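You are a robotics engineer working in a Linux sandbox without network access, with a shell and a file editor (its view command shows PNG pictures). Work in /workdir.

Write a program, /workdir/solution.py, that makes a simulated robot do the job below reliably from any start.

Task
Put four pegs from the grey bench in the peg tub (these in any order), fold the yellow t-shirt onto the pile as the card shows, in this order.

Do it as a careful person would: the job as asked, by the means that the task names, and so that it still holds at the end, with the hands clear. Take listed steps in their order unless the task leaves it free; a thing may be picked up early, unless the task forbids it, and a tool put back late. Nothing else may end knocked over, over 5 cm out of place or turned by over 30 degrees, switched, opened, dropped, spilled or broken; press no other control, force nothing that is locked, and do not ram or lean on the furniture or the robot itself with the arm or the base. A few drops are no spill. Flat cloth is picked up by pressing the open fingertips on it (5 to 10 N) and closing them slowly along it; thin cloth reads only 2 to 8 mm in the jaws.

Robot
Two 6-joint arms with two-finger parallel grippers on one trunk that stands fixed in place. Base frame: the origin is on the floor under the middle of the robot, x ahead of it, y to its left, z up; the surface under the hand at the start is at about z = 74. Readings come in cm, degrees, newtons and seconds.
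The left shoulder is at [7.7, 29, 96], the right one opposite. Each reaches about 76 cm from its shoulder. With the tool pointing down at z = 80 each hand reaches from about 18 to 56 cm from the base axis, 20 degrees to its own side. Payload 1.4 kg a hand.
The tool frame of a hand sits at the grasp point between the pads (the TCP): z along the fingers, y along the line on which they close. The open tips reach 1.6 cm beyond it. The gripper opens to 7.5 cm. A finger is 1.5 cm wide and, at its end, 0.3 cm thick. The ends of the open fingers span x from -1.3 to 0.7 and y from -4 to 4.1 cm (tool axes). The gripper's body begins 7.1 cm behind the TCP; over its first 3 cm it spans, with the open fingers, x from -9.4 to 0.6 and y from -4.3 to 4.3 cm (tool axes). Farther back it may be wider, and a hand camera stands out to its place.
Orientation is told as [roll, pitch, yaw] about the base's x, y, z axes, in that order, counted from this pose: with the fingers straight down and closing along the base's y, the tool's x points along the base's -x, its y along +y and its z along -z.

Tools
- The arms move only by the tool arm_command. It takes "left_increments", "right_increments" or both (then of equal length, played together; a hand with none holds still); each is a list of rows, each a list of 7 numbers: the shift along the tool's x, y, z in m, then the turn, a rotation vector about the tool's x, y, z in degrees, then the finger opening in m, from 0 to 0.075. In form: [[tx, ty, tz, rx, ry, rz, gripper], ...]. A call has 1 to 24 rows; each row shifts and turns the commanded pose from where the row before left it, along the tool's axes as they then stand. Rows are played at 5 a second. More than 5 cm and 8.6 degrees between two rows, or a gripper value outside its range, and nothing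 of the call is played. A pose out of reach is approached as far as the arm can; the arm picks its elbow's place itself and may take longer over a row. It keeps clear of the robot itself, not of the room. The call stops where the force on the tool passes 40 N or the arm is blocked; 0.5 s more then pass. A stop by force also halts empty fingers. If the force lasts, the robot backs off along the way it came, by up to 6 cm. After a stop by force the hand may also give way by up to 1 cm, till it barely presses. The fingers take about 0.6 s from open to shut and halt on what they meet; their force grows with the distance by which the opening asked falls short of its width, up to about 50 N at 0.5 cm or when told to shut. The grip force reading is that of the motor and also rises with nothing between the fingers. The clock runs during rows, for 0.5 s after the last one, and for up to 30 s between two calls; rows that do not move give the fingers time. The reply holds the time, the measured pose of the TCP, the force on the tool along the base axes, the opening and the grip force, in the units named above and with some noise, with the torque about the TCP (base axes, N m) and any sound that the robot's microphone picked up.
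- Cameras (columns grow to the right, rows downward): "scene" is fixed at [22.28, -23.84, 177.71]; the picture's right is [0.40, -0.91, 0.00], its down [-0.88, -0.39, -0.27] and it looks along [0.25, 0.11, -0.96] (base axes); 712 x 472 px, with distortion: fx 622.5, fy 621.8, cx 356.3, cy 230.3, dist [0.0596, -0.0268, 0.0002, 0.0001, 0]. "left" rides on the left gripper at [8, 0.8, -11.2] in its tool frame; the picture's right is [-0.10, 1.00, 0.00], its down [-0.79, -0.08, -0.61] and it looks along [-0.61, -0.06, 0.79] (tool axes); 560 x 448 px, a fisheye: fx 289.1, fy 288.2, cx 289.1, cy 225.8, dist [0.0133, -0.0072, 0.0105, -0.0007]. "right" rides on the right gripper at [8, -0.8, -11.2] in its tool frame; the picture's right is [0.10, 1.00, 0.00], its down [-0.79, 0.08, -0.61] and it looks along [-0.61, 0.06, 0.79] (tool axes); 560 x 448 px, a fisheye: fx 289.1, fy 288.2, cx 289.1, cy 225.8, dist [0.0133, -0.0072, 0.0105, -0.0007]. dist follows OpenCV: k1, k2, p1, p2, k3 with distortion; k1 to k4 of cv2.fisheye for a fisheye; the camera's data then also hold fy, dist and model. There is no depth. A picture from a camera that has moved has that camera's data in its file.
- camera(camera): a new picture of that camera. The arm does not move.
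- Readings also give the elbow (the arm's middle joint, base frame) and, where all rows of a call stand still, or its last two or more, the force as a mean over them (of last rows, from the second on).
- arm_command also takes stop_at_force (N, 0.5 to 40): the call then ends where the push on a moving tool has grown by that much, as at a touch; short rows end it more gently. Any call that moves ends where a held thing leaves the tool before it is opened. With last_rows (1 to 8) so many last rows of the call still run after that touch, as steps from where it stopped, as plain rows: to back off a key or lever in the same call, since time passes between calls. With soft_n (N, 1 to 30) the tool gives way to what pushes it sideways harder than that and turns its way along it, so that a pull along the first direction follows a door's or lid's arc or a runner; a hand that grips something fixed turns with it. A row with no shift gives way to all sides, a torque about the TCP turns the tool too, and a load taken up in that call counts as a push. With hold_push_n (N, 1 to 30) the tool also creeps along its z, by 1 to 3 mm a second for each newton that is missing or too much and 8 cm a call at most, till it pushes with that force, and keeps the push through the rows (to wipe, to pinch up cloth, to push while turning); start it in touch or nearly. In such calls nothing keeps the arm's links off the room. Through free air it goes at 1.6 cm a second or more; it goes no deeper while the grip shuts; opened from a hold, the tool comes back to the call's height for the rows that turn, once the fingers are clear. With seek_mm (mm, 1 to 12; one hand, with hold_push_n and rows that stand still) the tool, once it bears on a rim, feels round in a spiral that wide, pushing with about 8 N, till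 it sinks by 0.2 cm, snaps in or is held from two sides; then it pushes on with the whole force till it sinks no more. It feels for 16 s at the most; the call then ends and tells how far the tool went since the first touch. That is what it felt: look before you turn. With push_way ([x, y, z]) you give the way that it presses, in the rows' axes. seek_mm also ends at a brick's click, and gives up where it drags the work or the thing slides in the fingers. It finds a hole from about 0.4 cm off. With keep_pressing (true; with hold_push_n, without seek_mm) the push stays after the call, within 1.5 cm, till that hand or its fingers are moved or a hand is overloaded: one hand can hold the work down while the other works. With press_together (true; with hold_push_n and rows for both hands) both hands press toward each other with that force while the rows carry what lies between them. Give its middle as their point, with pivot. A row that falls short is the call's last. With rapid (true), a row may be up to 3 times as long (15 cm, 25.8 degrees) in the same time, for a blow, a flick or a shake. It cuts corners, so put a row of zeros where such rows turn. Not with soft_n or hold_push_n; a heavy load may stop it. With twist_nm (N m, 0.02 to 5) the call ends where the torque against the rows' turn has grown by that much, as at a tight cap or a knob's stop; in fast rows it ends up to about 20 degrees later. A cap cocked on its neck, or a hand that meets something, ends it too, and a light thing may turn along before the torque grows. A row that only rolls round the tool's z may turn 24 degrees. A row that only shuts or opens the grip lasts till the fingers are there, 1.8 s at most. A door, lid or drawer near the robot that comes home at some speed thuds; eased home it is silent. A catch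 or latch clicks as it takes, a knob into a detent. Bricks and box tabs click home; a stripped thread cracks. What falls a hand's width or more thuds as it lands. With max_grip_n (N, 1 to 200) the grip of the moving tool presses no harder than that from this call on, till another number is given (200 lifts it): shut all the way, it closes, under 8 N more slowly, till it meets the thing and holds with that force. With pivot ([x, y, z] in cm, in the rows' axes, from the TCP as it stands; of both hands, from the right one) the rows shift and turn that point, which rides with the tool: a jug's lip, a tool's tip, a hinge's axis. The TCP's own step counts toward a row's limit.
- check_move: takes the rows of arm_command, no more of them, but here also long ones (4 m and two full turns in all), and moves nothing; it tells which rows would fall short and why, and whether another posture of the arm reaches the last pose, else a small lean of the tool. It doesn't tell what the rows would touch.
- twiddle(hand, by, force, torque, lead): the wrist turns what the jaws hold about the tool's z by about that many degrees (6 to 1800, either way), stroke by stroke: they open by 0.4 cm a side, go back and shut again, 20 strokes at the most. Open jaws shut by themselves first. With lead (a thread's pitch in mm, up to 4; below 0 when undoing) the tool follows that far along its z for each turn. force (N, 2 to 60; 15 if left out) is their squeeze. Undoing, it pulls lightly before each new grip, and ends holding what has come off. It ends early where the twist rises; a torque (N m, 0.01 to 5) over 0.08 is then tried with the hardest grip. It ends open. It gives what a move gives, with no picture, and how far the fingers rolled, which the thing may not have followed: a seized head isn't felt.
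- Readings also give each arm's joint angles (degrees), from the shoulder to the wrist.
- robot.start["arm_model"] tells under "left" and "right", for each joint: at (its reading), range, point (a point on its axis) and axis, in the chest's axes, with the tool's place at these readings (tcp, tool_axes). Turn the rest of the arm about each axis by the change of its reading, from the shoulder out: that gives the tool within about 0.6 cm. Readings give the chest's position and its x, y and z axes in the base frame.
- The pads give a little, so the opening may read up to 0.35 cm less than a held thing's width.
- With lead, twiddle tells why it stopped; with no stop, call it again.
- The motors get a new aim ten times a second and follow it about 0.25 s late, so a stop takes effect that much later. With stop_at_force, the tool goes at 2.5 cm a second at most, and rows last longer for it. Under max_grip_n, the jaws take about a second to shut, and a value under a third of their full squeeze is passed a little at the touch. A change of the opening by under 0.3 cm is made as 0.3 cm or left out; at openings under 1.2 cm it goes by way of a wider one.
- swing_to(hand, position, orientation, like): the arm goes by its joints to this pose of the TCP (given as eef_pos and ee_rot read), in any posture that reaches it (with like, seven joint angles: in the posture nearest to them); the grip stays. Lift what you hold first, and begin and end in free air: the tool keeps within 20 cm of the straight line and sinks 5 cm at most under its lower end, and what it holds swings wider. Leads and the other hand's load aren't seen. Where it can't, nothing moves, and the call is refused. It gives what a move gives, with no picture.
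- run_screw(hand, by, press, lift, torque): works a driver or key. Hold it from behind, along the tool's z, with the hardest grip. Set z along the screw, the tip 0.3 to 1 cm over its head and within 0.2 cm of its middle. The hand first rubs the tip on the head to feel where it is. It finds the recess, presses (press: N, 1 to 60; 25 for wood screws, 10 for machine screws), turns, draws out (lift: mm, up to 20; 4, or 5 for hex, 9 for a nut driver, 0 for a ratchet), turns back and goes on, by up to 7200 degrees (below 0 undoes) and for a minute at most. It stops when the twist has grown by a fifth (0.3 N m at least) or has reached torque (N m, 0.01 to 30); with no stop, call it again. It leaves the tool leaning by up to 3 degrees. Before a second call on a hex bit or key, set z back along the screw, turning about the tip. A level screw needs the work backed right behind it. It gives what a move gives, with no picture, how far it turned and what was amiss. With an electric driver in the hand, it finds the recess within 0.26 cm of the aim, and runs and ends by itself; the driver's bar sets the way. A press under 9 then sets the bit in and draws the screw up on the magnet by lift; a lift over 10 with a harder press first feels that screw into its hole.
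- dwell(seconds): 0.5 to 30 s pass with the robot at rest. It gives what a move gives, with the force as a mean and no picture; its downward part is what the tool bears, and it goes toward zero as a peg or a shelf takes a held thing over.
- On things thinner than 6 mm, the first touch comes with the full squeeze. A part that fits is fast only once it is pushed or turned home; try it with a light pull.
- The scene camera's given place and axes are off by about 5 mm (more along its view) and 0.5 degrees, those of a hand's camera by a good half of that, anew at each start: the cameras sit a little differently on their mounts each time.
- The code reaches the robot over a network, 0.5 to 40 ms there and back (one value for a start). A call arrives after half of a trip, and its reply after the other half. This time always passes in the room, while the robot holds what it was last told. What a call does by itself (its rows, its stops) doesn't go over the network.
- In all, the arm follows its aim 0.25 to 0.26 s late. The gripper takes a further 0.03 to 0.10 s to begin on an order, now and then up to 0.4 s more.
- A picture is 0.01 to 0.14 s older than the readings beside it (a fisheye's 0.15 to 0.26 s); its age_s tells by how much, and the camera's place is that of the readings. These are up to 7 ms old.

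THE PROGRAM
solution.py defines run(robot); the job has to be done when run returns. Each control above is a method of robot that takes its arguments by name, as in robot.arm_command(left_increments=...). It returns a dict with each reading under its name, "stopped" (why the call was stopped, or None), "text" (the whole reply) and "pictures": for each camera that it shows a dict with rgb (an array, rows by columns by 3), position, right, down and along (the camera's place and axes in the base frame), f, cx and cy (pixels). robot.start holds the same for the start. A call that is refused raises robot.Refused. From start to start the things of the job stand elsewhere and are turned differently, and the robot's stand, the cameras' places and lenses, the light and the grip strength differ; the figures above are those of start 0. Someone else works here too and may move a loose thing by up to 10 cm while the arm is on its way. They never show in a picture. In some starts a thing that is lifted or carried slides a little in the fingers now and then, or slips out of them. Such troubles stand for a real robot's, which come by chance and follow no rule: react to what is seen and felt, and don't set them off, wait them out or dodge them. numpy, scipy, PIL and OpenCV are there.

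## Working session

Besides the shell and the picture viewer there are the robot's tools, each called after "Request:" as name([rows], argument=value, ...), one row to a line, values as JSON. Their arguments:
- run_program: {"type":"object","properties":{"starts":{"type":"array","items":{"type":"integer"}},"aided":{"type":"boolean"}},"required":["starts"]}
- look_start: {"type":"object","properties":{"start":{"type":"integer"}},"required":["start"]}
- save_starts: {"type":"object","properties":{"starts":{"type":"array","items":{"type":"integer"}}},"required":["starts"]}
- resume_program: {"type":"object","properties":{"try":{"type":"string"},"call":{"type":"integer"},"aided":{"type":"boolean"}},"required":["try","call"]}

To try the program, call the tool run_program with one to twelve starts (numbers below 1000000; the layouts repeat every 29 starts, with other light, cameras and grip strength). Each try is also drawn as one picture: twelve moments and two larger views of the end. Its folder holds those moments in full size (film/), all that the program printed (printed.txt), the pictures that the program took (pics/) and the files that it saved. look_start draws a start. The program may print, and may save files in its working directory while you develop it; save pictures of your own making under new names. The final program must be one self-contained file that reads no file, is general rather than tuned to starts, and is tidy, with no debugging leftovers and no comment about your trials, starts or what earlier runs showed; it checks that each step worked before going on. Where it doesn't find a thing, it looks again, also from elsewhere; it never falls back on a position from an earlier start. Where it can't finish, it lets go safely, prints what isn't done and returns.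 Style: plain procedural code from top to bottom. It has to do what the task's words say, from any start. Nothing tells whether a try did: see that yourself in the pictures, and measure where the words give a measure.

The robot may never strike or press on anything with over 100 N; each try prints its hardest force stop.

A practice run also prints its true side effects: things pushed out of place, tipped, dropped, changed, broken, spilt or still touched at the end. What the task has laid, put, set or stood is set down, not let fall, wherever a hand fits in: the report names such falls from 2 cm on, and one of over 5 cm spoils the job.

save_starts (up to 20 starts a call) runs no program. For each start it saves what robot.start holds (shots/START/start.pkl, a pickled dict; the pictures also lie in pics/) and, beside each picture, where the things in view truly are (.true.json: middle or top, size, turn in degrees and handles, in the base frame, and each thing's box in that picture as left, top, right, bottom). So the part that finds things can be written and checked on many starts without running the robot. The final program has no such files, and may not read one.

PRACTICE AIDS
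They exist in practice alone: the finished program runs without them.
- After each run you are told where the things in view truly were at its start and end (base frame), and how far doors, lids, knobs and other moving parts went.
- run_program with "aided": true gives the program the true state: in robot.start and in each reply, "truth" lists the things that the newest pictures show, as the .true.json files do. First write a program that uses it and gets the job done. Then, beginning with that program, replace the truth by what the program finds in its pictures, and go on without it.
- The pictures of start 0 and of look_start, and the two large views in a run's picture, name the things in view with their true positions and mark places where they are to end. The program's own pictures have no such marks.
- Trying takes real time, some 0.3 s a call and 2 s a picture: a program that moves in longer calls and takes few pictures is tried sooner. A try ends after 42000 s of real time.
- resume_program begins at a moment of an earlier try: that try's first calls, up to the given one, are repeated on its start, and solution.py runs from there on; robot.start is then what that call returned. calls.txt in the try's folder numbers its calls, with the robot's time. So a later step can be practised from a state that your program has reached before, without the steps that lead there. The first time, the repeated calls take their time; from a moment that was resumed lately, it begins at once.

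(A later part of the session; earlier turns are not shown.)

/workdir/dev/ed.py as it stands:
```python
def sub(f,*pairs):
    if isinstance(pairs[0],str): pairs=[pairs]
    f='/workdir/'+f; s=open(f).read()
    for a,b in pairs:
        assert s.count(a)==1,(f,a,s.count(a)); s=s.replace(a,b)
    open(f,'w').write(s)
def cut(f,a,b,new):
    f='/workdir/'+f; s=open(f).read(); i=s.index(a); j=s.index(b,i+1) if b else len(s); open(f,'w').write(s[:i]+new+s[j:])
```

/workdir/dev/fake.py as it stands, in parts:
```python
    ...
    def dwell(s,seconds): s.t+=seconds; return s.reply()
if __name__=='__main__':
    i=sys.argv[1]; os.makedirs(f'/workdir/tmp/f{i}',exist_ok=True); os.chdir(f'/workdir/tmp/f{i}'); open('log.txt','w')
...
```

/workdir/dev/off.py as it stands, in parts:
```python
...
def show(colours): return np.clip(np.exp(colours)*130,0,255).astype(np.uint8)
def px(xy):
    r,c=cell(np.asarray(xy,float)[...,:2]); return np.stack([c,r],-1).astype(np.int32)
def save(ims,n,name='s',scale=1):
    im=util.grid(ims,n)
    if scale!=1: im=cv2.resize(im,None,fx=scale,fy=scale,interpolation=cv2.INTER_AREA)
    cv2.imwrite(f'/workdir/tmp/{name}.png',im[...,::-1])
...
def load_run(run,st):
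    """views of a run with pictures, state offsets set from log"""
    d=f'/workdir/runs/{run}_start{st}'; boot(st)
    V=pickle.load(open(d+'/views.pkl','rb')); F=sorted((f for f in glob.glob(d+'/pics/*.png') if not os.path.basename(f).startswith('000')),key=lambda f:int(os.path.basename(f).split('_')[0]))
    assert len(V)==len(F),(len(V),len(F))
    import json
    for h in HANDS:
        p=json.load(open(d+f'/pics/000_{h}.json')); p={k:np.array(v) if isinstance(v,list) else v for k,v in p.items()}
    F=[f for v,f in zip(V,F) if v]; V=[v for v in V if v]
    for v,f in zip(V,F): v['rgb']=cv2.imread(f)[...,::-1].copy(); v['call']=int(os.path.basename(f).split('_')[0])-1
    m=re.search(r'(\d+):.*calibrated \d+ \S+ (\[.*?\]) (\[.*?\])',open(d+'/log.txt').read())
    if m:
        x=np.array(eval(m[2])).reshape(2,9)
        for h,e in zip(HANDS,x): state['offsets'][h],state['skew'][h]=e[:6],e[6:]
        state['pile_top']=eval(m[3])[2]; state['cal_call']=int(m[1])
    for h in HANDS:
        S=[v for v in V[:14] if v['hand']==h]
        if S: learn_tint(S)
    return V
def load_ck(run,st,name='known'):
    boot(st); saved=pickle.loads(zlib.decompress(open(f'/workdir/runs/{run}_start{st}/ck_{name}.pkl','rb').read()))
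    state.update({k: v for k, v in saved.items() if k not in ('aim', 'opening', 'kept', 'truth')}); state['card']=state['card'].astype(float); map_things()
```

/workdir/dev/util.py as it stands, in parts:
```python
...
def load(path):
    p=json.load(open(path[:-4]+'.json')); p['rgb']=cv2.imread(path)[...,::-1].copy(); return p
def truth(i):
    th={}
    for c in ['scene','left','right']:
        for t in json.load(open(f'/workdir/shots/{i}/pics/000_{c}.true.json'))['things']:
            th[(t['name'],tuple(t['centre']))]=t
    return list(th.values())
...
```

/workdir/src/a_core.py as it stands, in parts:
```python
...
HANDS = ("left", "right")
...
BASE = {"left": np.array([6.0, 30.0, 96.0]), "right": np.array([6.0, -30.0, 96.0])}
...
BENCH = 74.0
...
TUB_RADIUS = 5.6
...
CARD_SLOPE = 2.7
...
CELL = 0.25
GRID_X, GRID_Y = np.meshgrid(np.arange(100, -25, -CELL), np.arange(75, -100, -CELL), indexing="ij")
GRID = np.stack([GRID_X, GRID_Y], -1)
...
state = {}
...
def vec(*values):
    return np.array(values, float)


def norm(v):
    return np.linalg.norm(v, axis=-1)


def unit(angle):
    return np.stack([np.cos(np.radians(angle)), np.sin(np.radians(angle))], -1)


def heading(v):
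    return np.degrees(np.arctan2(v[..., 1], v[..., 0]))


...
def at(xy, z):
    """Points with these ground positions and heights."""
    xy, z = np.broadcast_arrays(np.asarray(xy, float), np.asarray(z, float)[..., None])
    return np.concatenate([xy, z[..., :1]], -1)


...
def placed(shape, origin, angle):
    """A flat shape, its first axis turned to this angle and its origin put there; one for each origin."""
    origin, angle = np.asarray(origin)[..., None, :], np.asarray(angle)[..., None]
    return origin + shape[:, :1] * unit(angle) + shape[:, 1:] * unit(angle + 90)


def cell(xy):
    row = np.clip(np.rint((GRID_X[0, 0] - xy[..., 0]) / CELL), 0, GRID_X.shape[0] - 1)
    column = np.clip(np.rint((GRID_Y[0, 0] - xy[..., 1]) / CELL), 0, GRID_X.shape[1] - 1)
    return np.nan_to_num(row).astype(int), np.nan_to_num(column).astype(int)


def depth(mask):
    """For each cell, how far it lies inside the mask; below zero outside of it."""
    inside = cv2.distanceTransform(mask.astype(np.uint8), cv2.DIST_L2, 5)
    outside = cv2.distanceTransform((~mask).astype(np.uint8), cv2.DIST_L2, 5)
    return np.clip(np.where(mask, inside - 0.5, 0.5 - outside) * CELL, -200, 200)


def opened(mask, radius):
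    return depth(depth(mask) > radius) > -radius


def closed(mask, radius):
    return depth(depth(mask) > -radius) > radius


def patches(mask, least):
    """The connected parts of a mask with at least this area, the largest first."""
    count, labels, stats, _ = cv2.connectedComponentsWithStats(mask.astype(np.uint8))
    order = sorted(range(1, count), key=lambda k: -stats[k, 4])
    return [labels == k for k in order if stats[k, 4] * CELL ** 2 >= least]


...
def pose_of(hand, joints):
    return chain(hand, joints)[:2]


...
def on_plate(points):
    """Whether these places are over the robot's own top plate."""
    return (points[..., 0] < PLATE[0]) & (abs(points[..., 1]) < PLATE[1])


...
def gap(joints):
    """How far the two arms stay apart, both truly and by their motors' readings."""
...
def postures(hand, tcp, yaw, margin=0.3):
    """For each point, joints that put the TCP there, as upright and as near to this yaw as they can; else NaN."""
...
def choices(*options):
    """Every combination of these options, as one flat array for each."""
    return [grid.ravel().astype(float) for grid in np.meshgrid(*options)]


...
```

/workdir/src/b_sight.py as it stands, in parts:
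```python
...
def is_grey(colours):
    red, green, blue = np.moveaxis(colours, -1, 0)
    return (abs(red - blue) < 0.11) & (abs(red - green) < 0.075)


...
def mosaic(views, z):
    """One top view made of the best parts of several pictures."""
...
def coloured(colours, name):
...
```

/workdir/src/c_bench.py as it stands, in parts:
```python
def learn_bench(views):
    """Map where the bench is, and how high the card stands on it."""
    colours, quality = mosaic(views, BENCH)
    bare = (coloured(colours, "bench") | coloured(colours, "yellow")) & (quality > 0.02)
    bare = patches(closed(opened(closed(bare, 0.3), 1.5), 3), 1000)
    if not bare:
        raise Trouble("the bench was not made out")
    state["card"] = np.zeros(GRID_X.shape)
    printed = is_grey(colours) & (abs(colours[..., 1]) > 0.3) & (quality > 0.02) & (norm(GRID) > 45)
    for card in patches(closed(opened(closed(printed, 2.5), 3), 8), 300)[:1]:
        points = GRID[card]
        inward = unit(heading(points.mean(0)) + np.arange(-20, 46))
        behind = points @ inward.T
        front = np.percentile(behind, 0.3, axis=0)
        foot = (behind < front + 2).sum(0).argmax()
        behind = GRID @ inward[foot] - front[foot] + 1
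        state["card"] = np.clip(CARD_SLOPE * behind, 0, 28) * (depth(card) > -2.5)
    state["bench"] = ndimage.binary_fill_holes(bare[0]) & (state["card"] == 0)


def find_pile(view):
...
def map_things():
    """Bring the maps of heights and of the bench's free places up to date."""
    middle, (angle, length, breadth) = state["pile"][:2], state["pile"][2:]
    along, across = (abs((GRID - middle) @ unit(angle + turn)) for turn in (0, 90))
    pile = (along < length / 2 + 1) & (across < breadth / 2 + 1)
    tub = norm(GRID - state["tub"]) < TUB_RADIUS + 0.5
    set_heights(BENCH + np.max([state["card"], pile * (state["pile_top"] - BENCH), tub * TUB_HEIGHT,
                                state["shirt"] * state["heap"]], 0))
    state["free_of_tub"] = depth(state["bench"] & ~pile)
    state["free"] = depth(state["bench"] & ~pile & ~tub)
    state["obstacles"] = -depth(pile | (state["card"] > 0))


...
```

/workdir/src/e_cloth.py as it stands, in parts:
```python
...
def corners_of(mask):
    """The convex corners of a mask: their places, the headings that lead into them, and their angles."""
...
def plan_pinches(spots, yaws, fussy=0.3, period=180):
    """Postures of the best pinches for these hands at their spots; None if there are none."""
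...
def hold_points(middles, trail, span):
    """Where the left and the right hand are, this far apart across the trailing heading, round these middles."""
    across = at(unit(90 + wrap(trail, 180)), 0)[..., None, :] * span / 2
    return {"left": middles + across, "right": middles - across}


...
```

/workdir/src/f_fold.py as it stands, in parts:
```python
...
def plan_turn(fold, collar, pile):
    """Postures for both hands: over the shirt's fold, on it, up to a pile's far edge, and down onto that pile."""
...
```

View /workdir/tmp/s.png

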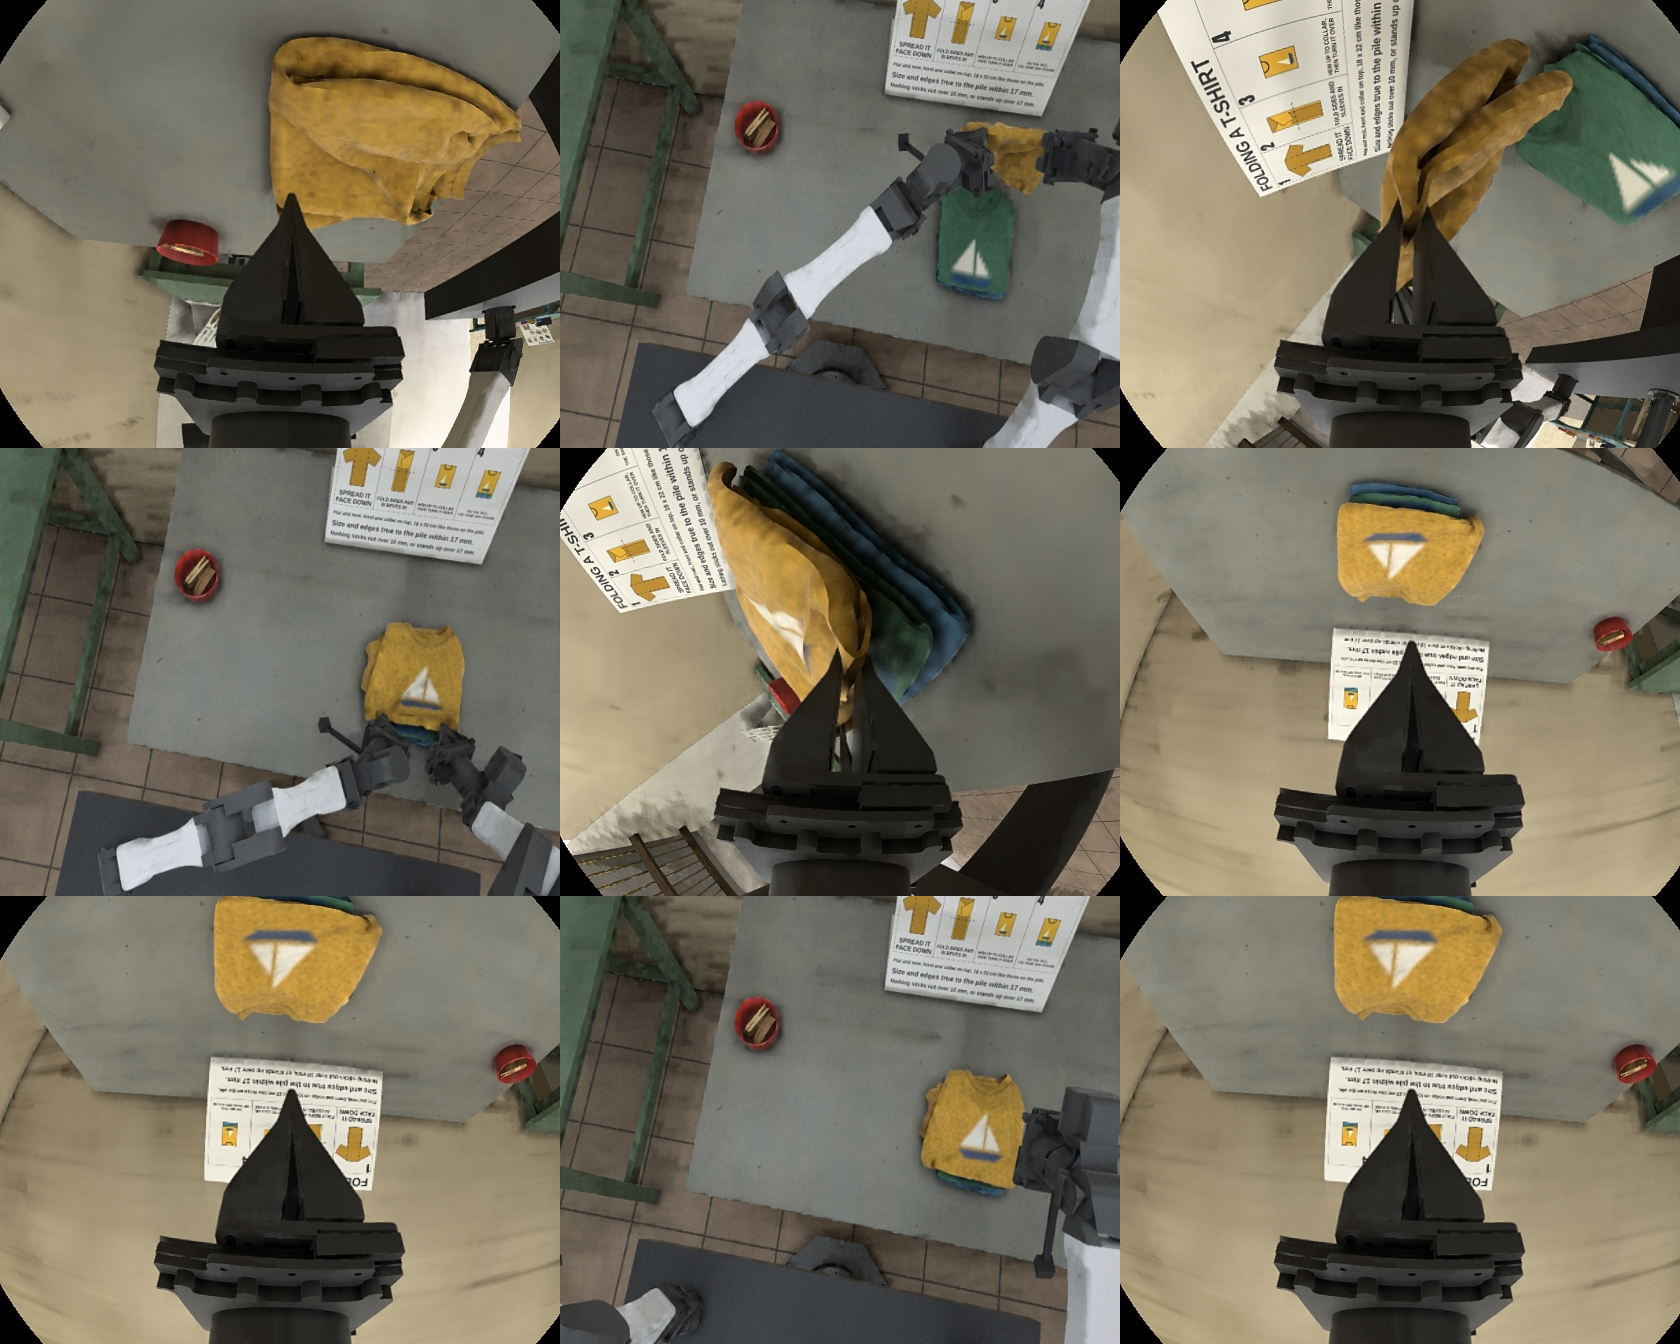

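```bash
cd /workdir && cat > dev/maps.py <<'E'
from off import *
def layout(k,name='known'):
    st=87+k
    run=[r for r in ('029','028','027') if os.path.exists(f'/workdir/runs/{r}_start{st}/ck_{name}.pkl')][0]
    load_ck(run,st,name)
def picture(k):
    im=np.zeros(GRID_X.shape+(3,),np.uint8); im[state['bench']]=110; im[state['card']>0]=220; im[state['shirt']]=(200,160,40)
    im[(state['obstacles']<0)&(state['card']==0)]=(40,140,80); im[norm(GRID-state['tub'])<TUB_RADIUS]=(200,30,30); im[on_plate(GRID)]=(30,30,90)
    for h in HANDS: im[abs(norm(GRID-BASE[h][:2])-64)<.25]=(0,255,255)
    cv2.putText(im,str(k),(120,90),0,1.6,(255,255,255),3)
    return im
def poly(im,P,col,closed=True): cv2.polylines(im,[px(P)],closed,col,3)
def rect(a,b): return np.array([[a,b],[a,-b],[-a,-b],[-a,b]])/2
if __name__=='__main__':
    ims=[]
    for k in range(29):
        layout(k); ims.append(picture(k)[30:450,60:])
    save(ims,5,scale=.52)
E
cd dev && python3 maps.py
```

```text
(no output)
```

View /workdir/tmp/s.png

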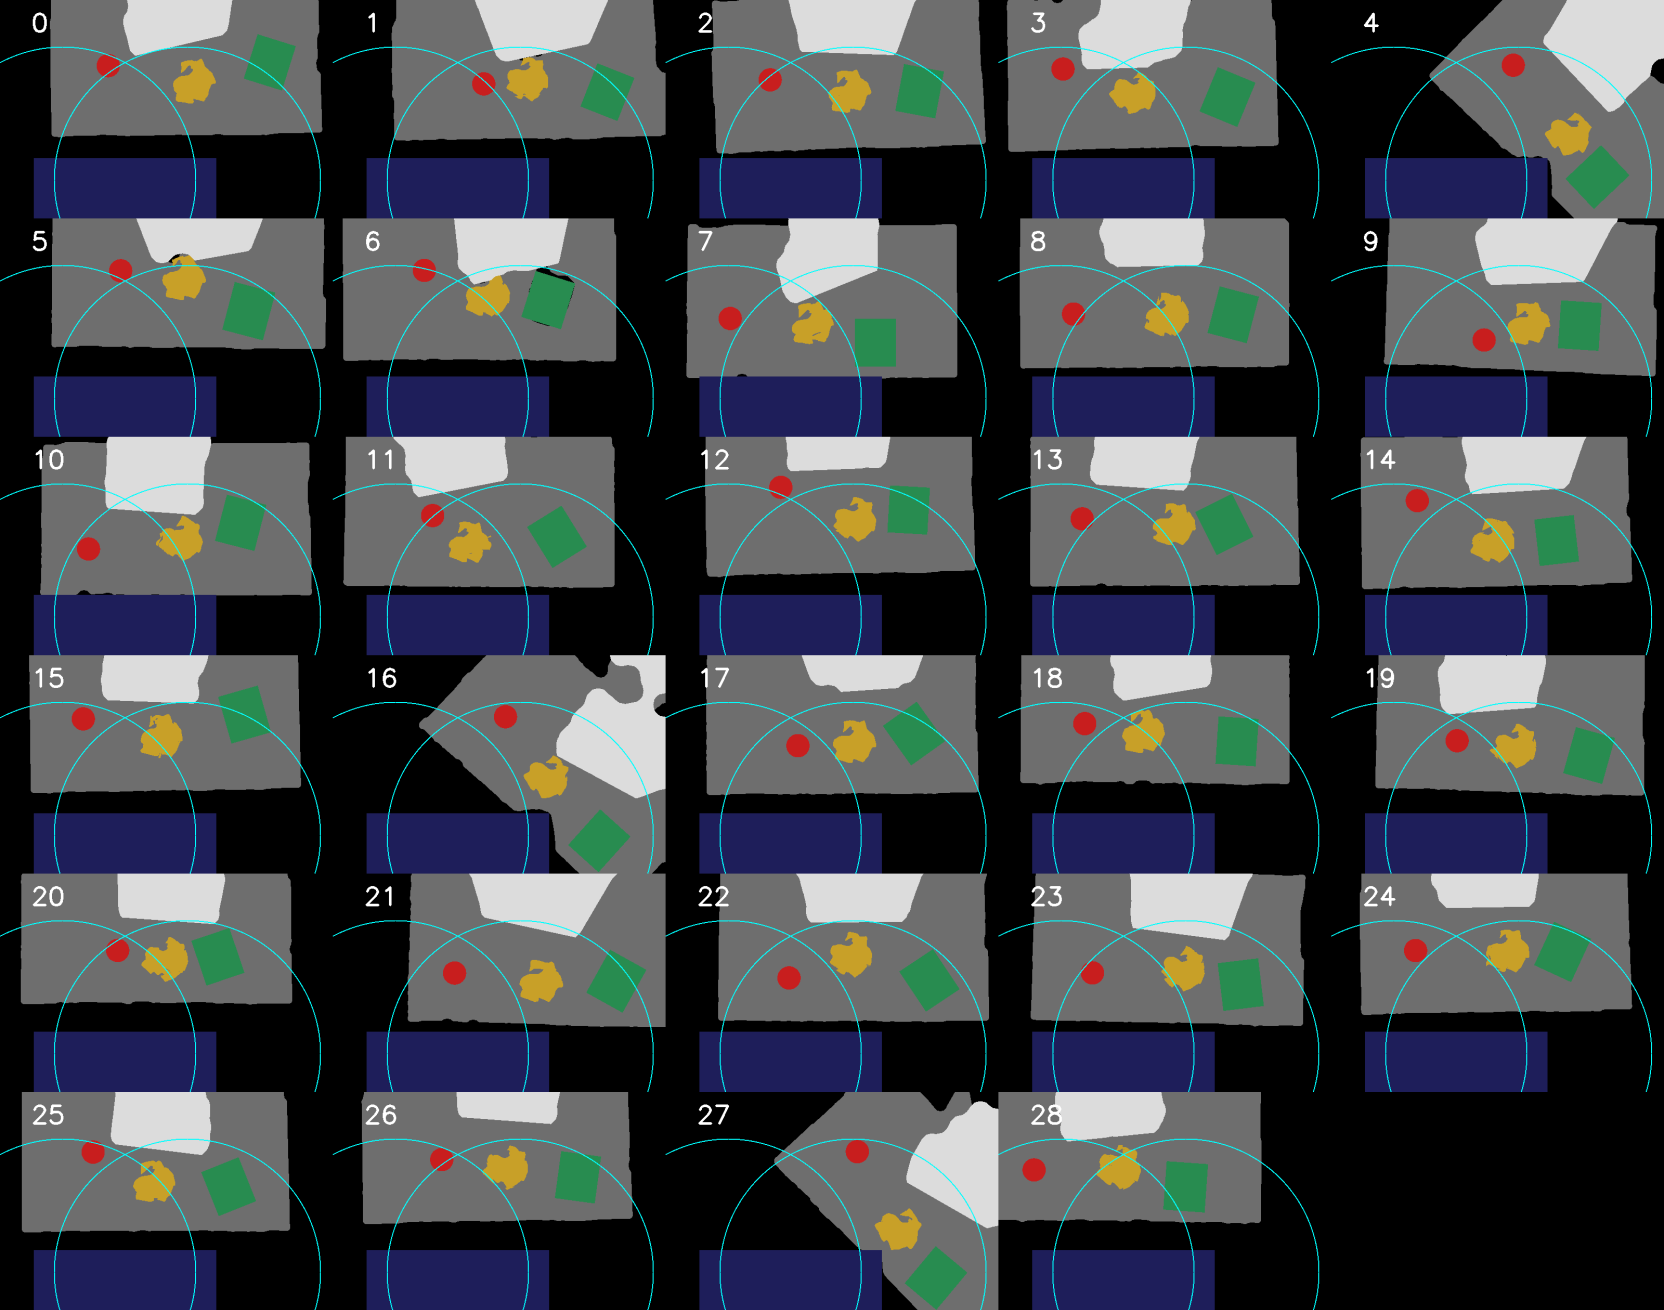

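```bash
cd /workdir && python3 - <<'E'
import sys; sys.path.insert(0,'/workdir/dev')
from maps import *
print({t['name'] for k in range(29) for t in util.truth(k)})
for t in util.truth(12):
    if t['name']!='peg': print({k:v for k,v in t.items() if k!='box'})
for k in range(29):
    layout(k); x=np.arange(10,100,.25); out=[]
    for y in (15,0,-15,-30):
        c=cell(np.stack([x,0*x+y],1)); b=state['bench'][c]; cd=state['card'][c]>0
        out.append((x[b.argmax()].round(), x[cd.argmax()].round() if cd.any() else None))
    print(k,*[f'{a:.0f}-{b if b is None else int(b)}' for a,b in out],state['pile'].round(0)[:3].tolist(),state['tub'].round().tolist())
E
```

```text
{'folding card', 'peg', 'peg tub', 'folded green t-shirt', 'folded blue t-shirt', 'yellow t-shirt'}
{'name': 'peg tub', 'centre': [68.2, 3.5, 76.3], 'size': [11.2, 10.9, 4.5], 'yaw': -162.0, 'tilt': 0, 'foot_top_z': [74.0, 78.5]}
{'name': 'yellow t-shirt', 'centre': [53.2, -33.0, 76.2], 'corners': [[64.2, -31.2, 75.0], [49.2, -20.7, 74.5], [42.0, -33.3, 75.5], [52.4, -42.4, 75.6]], 'top_z': 80.5, 'own_corners': [[47.9, -34.6, 74.3], [53.7, -32.4, 74.2], [55.7, -39.5, 74.1], [50.3, -21.0, 74.2]], 'lies_open': 0.22, 'neck': [58.2, -30.0, 74.2]}
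0 28-None 28-78 28-68 28-72 [63.0, -70.0, -17.0] [61.0, 8.0]
1 26-None 26-None 26-75 26-64 [48.0, -72.0, -22.0] [52.0, -12.0]
2 20-None 20-88 21-68 22-67 [49.0, -62.0, -11.0] [54.0, 10.0]
3 21-60 21-60 22-63 22-83 [46.0, -50.0, -22.0] [59.0, 29.0]
4 10-None 43-None 29-None 17-None [7.0, -68.0, -47.0] [61.0, -27.0]
5 32-None 31-None 30-72 31-76 [48.0, -60.0, -15.0] [67.0, 2.0]
6 25-None 25-70 25-63 25-68 [53.0, -43.0, -17.0] [68.0, 16.0]
7 16-None 16-52 16-57 16-63 [33.0, -41.0, 0.0] [44.0, 29.0]
8 21-None 21-70 21-70 21-70 [46.0, -53.0, -15.0] [47.0, 24.0]
9 22-None 22-None 21-62 20-61 [41.0, -59.0, -4.0] [34.0, -13.0]
10 17-None 17-58 17-56 17-56 [51.0, -56.0, -15.0] [39.0, 18.0]
11 21-64 21-67 21-70 20-None [45.0, -48.0, 32.0] [55.0, 12.0]
12 27-None 27-76 27-77 27-77 [57.0, -57.0, -3.0] [68.0, 5.0]
13 21-72 21-69 21-68 21-68 [50.0, -49.0, 27.0] [53.0, 20.0]
14 20-None 20-None 21-66 21-66 [43.0, -48.0, 7.0] [62.0, 19.0]
15 27-None 27-71 28-70 28-70 [64.0, -57.0, 16.0] [62.0, 20.0]
16 56-None 43-None 28-None 18-None [3.0, -68.0, -42.0] [63.0, -23.0]
17 26-None 26-None 26-78 26-76 [55.0, -59.0, 36.0] [49.0, -4.0]
18 32-None 32-71 31-73 31-76 [51.0, -55.0, -4.0] [60.0, 19.0]
19 29-None 28-65 27-66 27-67 [44.0, -64.0, -16.0] [52.0, -0.0]
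20 31-None 30-72 31-70 31-69 [53.0, -45.0, 19.0] [56.0, 4.0]
21 22-None 22-None 21-71 21-68 [41.0, -76.0, -29.0] [45.0, 2.0]
22 22-None 22-None 22-69 22-69 [41.0, -67.0, 34.0] [42.0, 1.0]
23 22-None 22-None 21-65 21-63 [39.0, -56.0, 7.0] [45.0, 15.0]
24 26-None 26-76 26-76 26-77 [55.0, -51.0, -25.0] [56.0, 20.0]
25 26-None 26-67 26-65 26-63 [47.0, -50.0, 22.0] [64.0, 15.0]
26 30-None 30-84 30-80 31-78 [52.0, -58.0, -8.0] [60.0, 8.0]
27 10-None 50-None 34-None 20-None [3.0, -70.0, -40.0] [64.0, -32.0]
28 31-70 30-72 30-73 30-None [47.0, -30.0, -4.0] [55.0, 43.0]
```

```bash
cd /workdir && python3 - <<'E'
import sys; sys.path.insert(0,'/workdir/dev')
from maps import *
ims=[]
for k in range(29):
    layout(k); T=[t for t in util.truth(k) if t['name']=='folding card']
    if T: print(k,{a:b for a,b in T[0].items() if a not in('box','name')})
for k in (3,6,7,10,16,27,9,0):
    st=87+k; run=[r for r in ('029','028','027') if os.path.exists(f'/workdir/runs/{r}_start{st}/ck_known.pkl')][0]
    V=load_run(run,st); V=[v for v in V if v['call']<=state['cal_call']][:10]; layout(k)
    c,q=mosaic(V,BENCH); im=show(c); im[q<=0]=0; im[abs(depth(state['card']>0))<.2]=(255,0,0)
    cv2.putText(im,str(k),(120,90),0,1.6,(255,255,255),3); ims.append(im[:400,150:650])
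save(ims,4,scale=.85)
E
```

```text
3 {'centre': [74.2, -4.0, 87.3], 'size': [42.0, 19.3, 26.5], 'yaw': -80.0, 'tilt': 0, 'foot_top_z': [74.0, 100.5]}
10 {'centre': [68.9, -14.3, 87.3], 'size': [42.0, 19.3, 26.5], 'yaw': -90.0, 'tilt': 0, 'foot_top_z': [74.0, 100.5]}
16 {'centre': [44.2, -73.4, 87.3], 'size': [42.0, 19.3, 26.5], 'yaw': -125.0, 'tilt': 0, 'foot_top_z': [74.0, 100.5]}
```

View /workdir/tmp/s.png

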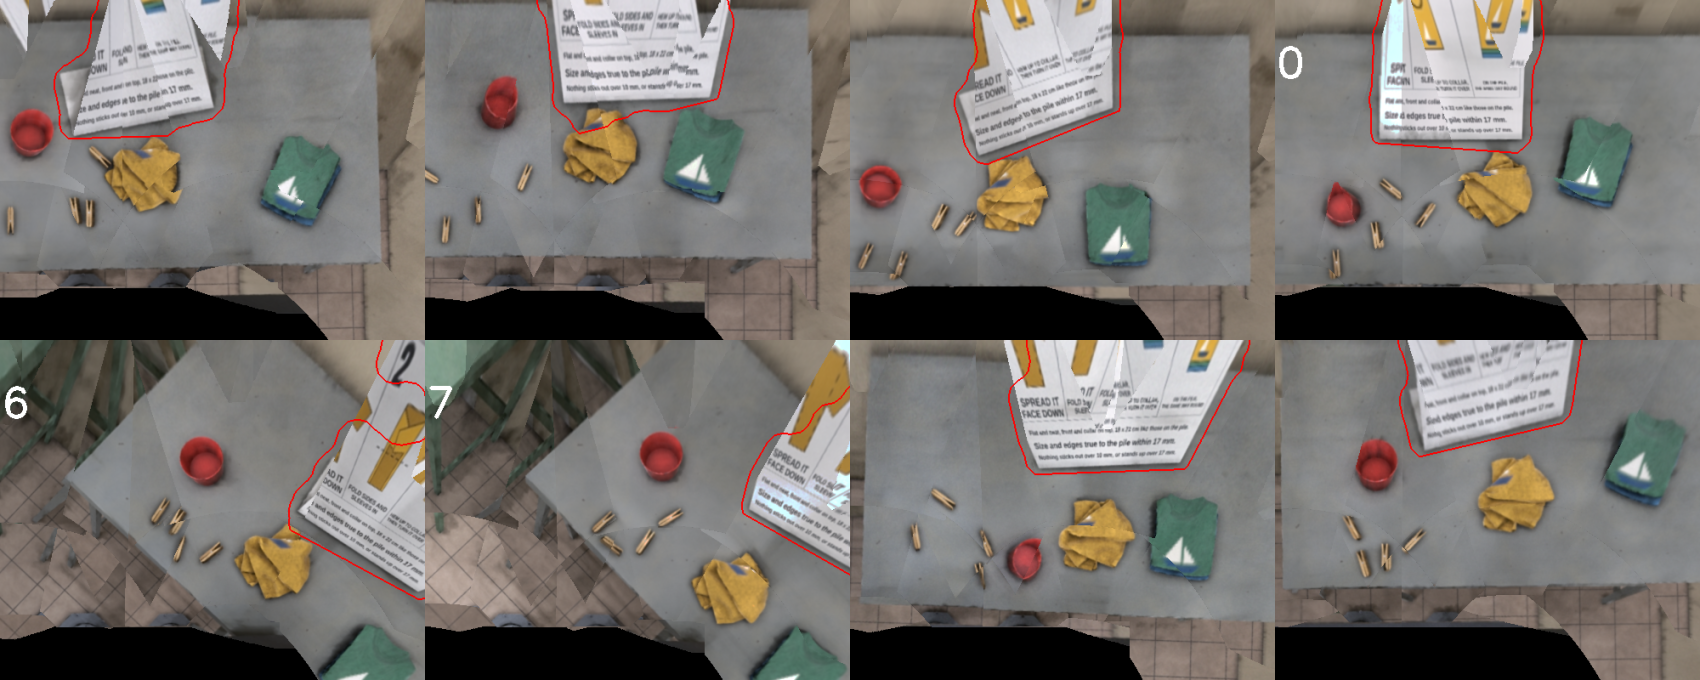

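```bash
cd /workdir && cat dev/ed.py; cat > dev/mos.py <<'E'
"""cache survey mosaics of all layouts"""
from maps import *
for k in range(29):
    st=87+k; run=[r for r in ('029','028','027') if os.path.exists(f'/workdir/runs/{r}_start{st}/ck_known.pkl')][0]
    V=load_run(run,st); V=[v for v in V if v['call']<=state['cal_call']]; layout(k)
    n=0
    for v in V:
        z=pose_of(v['hand'],v['motors'])[0]; far=norm(z[:2]-BASE[v['hand']][:2])
        if not (abs(far-25)<2 and abs(z[2]-103)<2 or abs(far-46)<2 and abs(z[2]-101)<2): break
        n+=1
    c,q=mosaic(V[:n],BENCH); print(k,n,end='; ',flush=True)
    pickle.dump((c.astype(np.float16),q.astype(np.float16)),open(f'/workdir/tmp/mos{k}.pkl','wb'))
E
cd dev && python3 mos.py; cd ..; python3 - <<'E'
import sys; sys.path.insert(0,'/workdir/dev')
from off import *
ims=[]
for st in (0,12,13,21,28,6,8,2,3):
  for f in sorted(glob.glob(f'runs/016_start{st}/top*.pkl'))[:1]:
    im,m,t,call=pickle.loads(zlib.decompress(open(f,'rb').read())); r,c=np.argwhere(m).mean(0).astype(int); H=64; Z=3.2
    im=np.pad(im,((H,H),(H,H),(0,0)))[r:r+2*H,c:c+2*H]; im=cv2.resize(im,None,fx=Z,fy=Z,interpolation=cv2.INTER_CUBIC)
    P=lambda p:tuple(((px(p)-(c-H,r-H))*Z).astype(int).tolist())
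    for ch,p in zip('HHSSN',t['own_corners']+[t['neck']]): cv2.circle(im,P(p),3,(255,0,0),-1); cv2.putText(im,ch,P(p),0,.6,(255,0,0),2)
    for p,i,a in zip(*corners_of(m)): cv2.putText(im,f'{a:.0f}',P(p),0,.5,(0,0,255),2)
    ims.append(im)
save(ims,4)
E
```

```text
def sub(f,*pairs):
    if isinstance(pairs[0],str): pairs=[pairs]
    f='/workdir/'+f; s=open(f).read()
    for a,b in pairs:
        assert s.count(a)==1,(f,a,s.count(a)); s=s.replace(a,b)
    open(f,'w').write(s)
def cut(f,a,b,new):
    f='/workdir/'+f; s=open(f).read(); i=s.index(a); j=s.index(b,i+1) if b else len(s); open(f,'w').write(s[:i]+new+s[j:])
0 10; 1 10; 2 10; 3 10; 4 12; 5 11; 6 10; 7 10; 8 10; 9 10; 10 10; 11 10; 12 10; 13 10; 14 10; 15 10; 16 13; 17 10; 18 10; 19 10; 20 10; 21 11; 22 10; 23 10; 24 10; 25 10; 26 10; 27 16; 28 10; 
```

View /workdir/tmp/s.png

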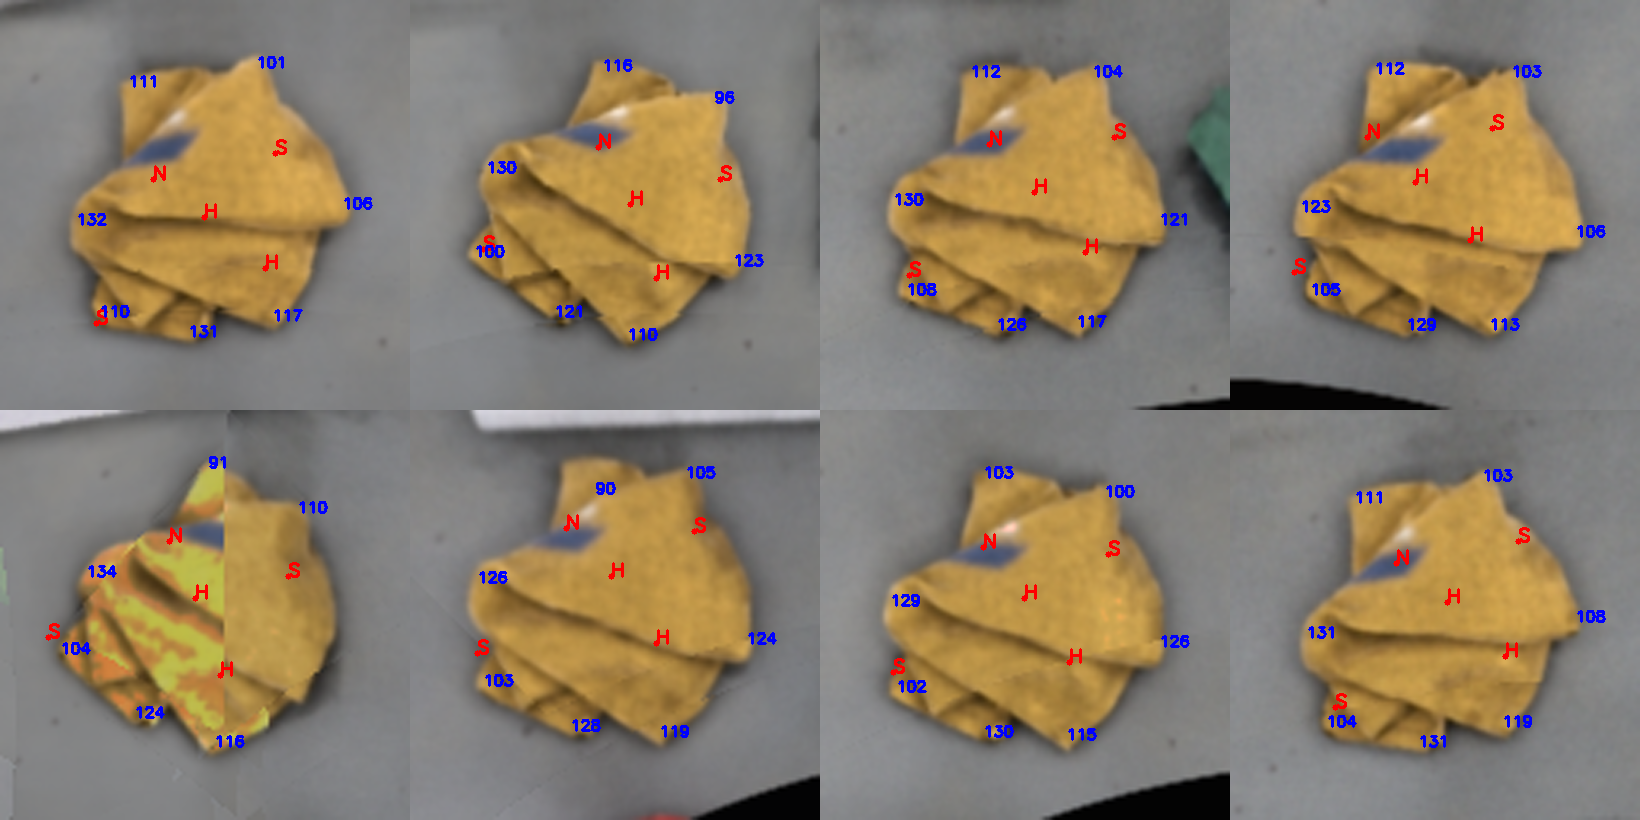

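```bash
cd /workdir && python3 - <<'E'
import sys; sys.path.insert(0,'/workdir/dev')
from ed import *
cut('src/c_bench.py','    printed = is_grey','    state["bench"] = ndimage','''    printed = is_grey(colours) & (abs(colours[..., 1]) > 0.3) & (quality > 0.02) & (norm(GRID) > 45)
    printed &= (depth(closed(opened(coloured(colours, "yellow") | coloured(colours, "green"), 2.5), 3)) < -1.5)
    for card in patches(closed(opened(closed(printed, 2.5), 3), 8), 300)[:1]:
        points = GRID[card]
        inward, further = choices(heading(points.mean(0)) + np.arange(-25, 46), np.arange(-1, 8, CELL))
        front = np.percentile(points[::5] @ unit(inward[:71]).T, 0.5, axis=0)[np.arange(len(inward)) % 71] + further
        line = placed(np.stack(choices(0, np.arange(-90, 90)), 1), front[:, None] * unit(inward), inward)
        behind, before = (card[cell(line + side * unit(inward)[:, None])] for side in (0.6, -0.6))
        foot = (behind.sum(1) - before.sum(1)).argmax()
        behind = GRID @ unit(inward[foot]) - front[foot] + 1
        state["card"] = np.clip(CARD_SLOPE * behind, 0, 28) * (depth(card) > -2.5)
''')
E
cat > dev/card.py <<'E'
from maps import *
import off
ims=[]
for k in range(29):
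    layout(k); c,q=[a.astype(np.float32) for a in pickle.load(open(f'/workdir/tmp/mos{k}.pkl','rb'))]
    off.mosaic=lambda v,z:(c,q); learn_bench(None)
    im=show(c); im[q<=0]=0; im[abs(depth(state['card']>0))<.25]=(255,0,0); im[abs(depth(state['card']>10))<.25]=(0,0,255)
    cv2.putText(im,str(k),(220,60),0,1.4,(0,255,0),3); ims.append(im[:240,200:560] if k not in(4,16,27) else im[80:320,340:700])
save(ims,6,scale=.78)
E
cd dev && time python3 card.py
```

```text
real	0m10.761s
user	0m10.234s
sys	0m0.578s
```

View /workdir/tmp/s.png

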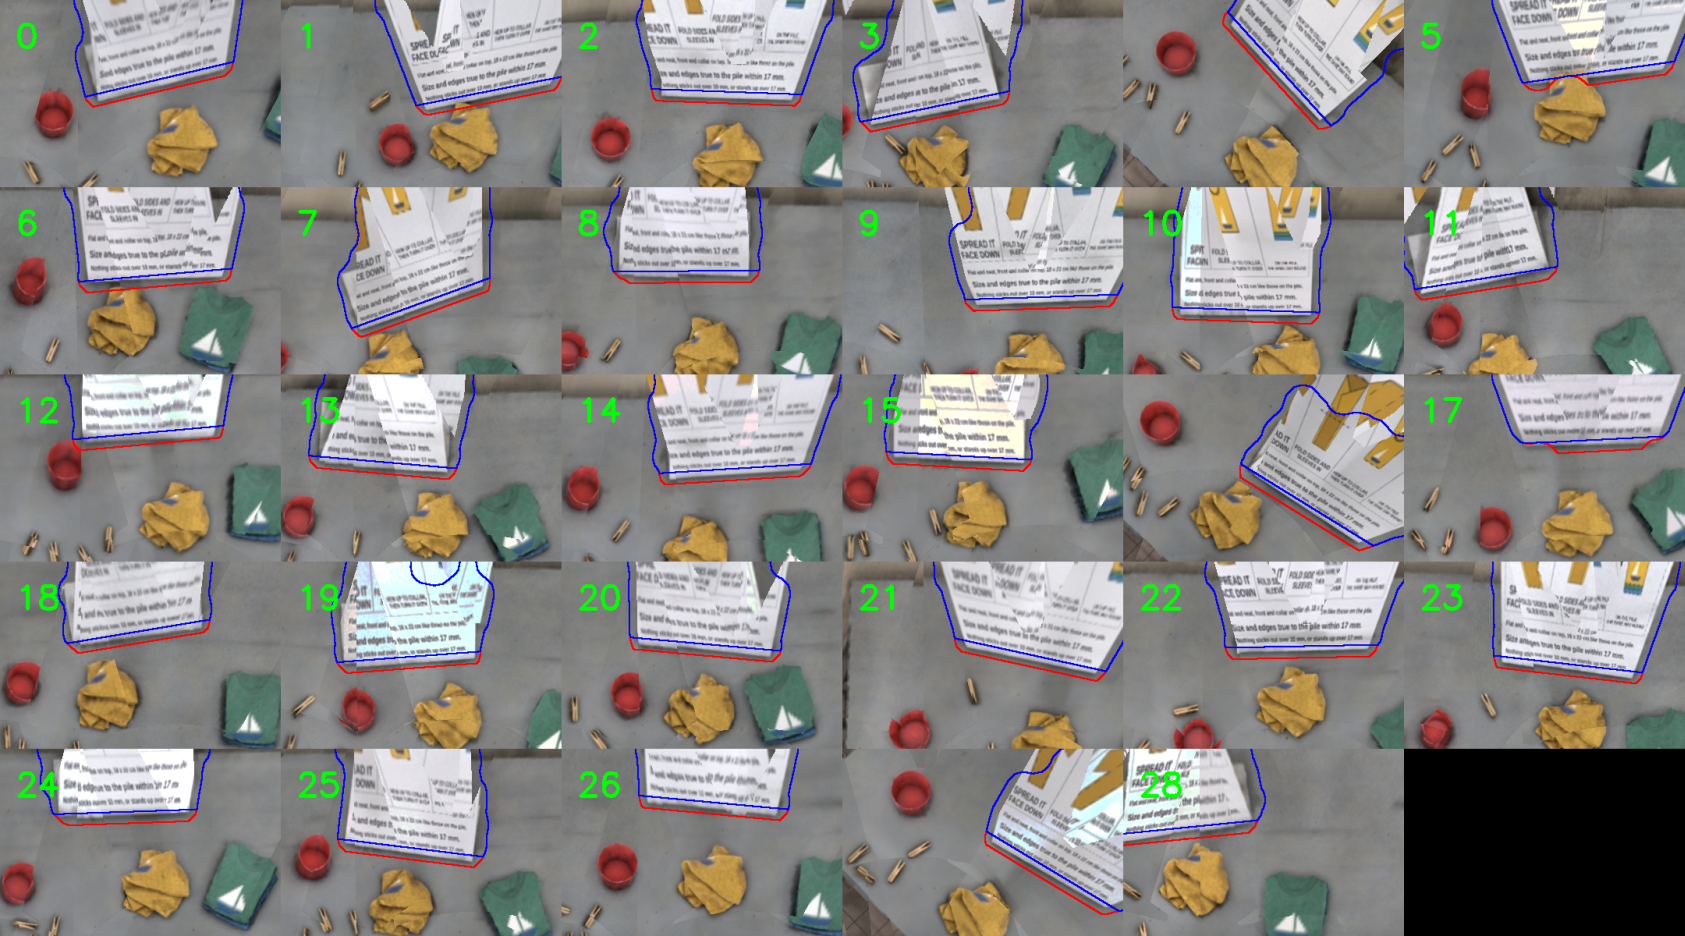

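```bash
cd /workdir && python3 - <<'E'
import sys; sys.path.insert(0,'/workdir/dev')
from ed import *
cut('src/c_bench.py','    printed &= (depth','    state["bench"] = ndimage','''    shirts = closed(opened(coloured(colours, "yellow") | coloured(colours, "green"), 2.5), 3)
    for card in patches(closed(opened(closed(printed & (depth(shirts) < -1.5), 2.5), 3), 8), 300)[:1]:
        inward = heading(GRID[card].mean(0)) + np.arange(-25, 46)
        front = np.percentile(GRID[card][::5] @ unit(inward).T, 0.5, axis=0) + np.arange(-1, 8, CELL)[:, None]
        feet = placed(np.stack(choices(0, np.arange(-90, 90)), 1), front[..., None] * unit(inward), inward)
        behind, before = (card[cell(feet + side * unit(inward)[:, None])].sum(-1) for side in (0.6, -0.6))
        row, column = np.unravel_index((behind - before).argmax(), front.shape)
        behind = GRID @ unit(inward[column]) - front[row, column]
        state["card"] = np.clip(CARD_SLOPE * behind, 0, 28) * (depth(card) > -2)
''')
sub('dev/maps.py','''    load_ck(run,st,name)
''','''    load_ck(run,st,name)
    f=f'/workdir/tmp/card{k}.pkl'
    if not os.path.exists(f):
        import off
        c,q=[a.astype(np.float32) for a in pickle.load(open(f'/workdir/tmp/mos{k}.pkl','rb'))]
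        real=off.mosaic; off.mosaic=lambda v,z:(c,q); old=state['bench']; learn_bench(None); off.mosaic=real
        pickle.dump((state['card'].astype(np.float16),(state['bench']|old)&(state['card']==0)),open(f,'wb'))
    card,state['bench']=pickle.load(open(f,'rb')); state['card']=card.astype(float); state['home']=state['tub']; map_things()
''')
E
cat > dev/r1.py <<'E'
from maps import *
QUIET[0]=1
layout(17); state.update(heap=0,tub=vec(60,60)); state['card']*=0; map_things()
for h in HANDS: state['offsets'][h]=np.zeros(6)
print('hem fold pick')
for x in (60,64,66,67,68,69,70,71):
    print(x,[('X' if plan_pinches(dict(zip(HANDS,(vec(x,y+6),vec(x,y-6)))),dict(zip(HANDS,(315,45))),1) else '.') for y in range(-15,16,3)])
print('landing')
for x in (18,20,21,22,23,24,26,28):
    print(x,[('X' if plan_pinches(dict(zip(HANDS,(vec(x,y+6),vec(x,y-6)))),dict(zip(HANDS,(-128,122))),1.5,360) else '.') for y in range(-15,16,3)])
print('single pinch closing along y, left hand')
for x in (18,20,22,24,60,64,66,68,70):
    print(x,[('X' if plan_pinches({'left':vec(x,y)},{'left':0},1) else '.') for y in range(-15,31,3)])
print('page turn pick')
for x in (34,38,42,46,50,54,56,58,60,62):
    print(x,[('X' if plan_turn(vec(x,y),180,vec(46,-22,0,21,17)) else '.') for y in range(-12,16,3)])
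print('high holds')
for x in (17,18,19,20,22):
    P=hold_points(at(np.array([[x,0.]]*5),vec(123,112,101,91,86)),180,26); W={h:postures(h,P[h],0*P[h][:,0]) for h in HANDS}; print(x,gap(W).round(1))
E
cd dev && time python3 r1.py
```

```text
hem fold pick
60 ['X', 'X', 'X', 'X', 'X', 'X', 'X', 'X', 'X', 'X', 'X']
64 ['X', 'X', 'X', 'X', 'X', 'X', 'X', 'X', 'X', 'X', 'X']
66 ['.', 'X', 'X', 'X', 'X', 'X', 'X', 'X', 'X', 'X', '.']
67 ['.', '.', 'X', 'X', 'X', 'X', 'X', 'X', 'X', '.', '.']
68 ['.', '.', '.', 'X', 'X', 'X', 'X', 'X', '.', '.', '.']
69 ['.', '.', '.', '.', 'X', 'X', 'X', '.', '.', '.', '.']
70 ['.', '.', '.', '.', '.', '.', '.', '.', '.', '.', '.']
71 ['.', '.', '.', '.', '.', '.', '.', '.', '.', '.', '.']
landing
18 ['.', '.', '.', '.', '.', '.', '.', '.', '.', '.', '.']
20 ['.', '.', '.', '.', '.', '.', '.', '.', '.', '.', '.']
21 ['.', '.', '.', '.', '.', '.', '.', '.', '.', '.', '.']
22 ['.', '.', '.', '.', 'X', 'X', 'X', 'X', '.', '.', '.']
23 ['.', 'X', 'X', 'X', 'X', 'X', 'X', 'X', 'X', '.', '.']
24 ['X', 'X', 'X', 'X', 'X', 'X', 'X', 'X', 'X', 'X', 'X']
26 ['X', 'X', 'X', 'X', 'X', 'X', 'X', 'X', 'X', 'X', 'X']
28 ['X', 'X', 'X', 'X', 'X', 'X', 'X', 'X', 'X', 'X', 'X']
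single pinch closing along y, left hand
18 ['X', 'X', 'X', 'X', 'X', 'X', 'X', 'X', 'X', 'X', 'X', 'X', 'X', 'X', 'X', 'X']
20 ['X', 'X', 'X', 'X', 'X', 'X', 'X', 'X', 'X', 'X', 'X', 'X', 'X', 'X', 'X', 'X']
22 ['X', 'X', 'X', 'X', 'X', 'X', 'X', 'X', 'X', 'X', 'X', 'X', 'X', 'X', 'X', 'X']
24 ['X', 'X', 'X', 'X', 'X', 'X', 'X', 'X', 'X', 'X', 'X', 'X', 'X', 'X', 'X', 'X']
60 ['X', 'X', 'X', 'X', 'X', 'X', 'X', 'X', 'X', 'X', 'X', 'X', 'X', 'X', 'X', 'X']
64 ['.', '.', 'X', 'X', 'X', 'X', 'X', 'X', 'X', 'X', 'X', 'X', 'X', 'X', 'X', 'X']
66 ['.', '.', '.', 'X', 'X', 'X', 'X', 'X', 'X', 'X', 'X', 'X', 'X', 'X', 'X', 'X']
68 ['.', '.', '.', '.', 'X', 'X', 'X', 'X', 'X', 'X', 'X', 'X', 'X', 'X', 'X', 'X']
70 ['.', '.', '.', '.', '.', '.', 'X', 'X', 'X', 'X', 'X', 'X', 'X', 'X', 'X', 'X']
page turn pick
34 ['X', 'X', 'X', 'X', 'X', 'X', 'X', 'X', 'X', 'X']
38 ['X', 'X', 'X', 'X', 'X', 'X', 'X', 'X', 'X', 'X']
42 ['X', 'X', 'X', 'X', 'X', 'X', 'X', 'X', 'X', 'X']
46 ['X', 'X', 'X', 'X', 'X', 'X', 'X', 'X', 'X', 'X']
50 ['X', 'X', 'X', 'X', 'X', 'X', 'X', 'X', 'X', 'X']
54 ['X', 'X', 'X', 'X', 'X', 'X', 'X', 'X', 'X', 'X']
56 ['X', 'X', 'X', 'X', 'X', 'X', 'X', 'X', 'X', '.']
58 ['.', '.', 'X', 'X', 'X', 'X', 'X', '.', '.', '.']
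60 ['.', '.', '.', '.', 'X', 'X', 'X', '.', '.', '.']
62 ['.', '.', '.', '.', '.', '.', '.', '.', '.', '.']
high holds
17 [ 17.7  15.2  10.   10.  -99. ]
18 [17.5 15.1 10.  10.  10. ]
19 [17.4 15.  10.  10.  10. ]
20 [17. 15. 10. 10. 10.]
22 [16.7 14.9 10.  10.  10. ]
real	0m38.325s
user	0m30.731s
sys	0m3.318s
```

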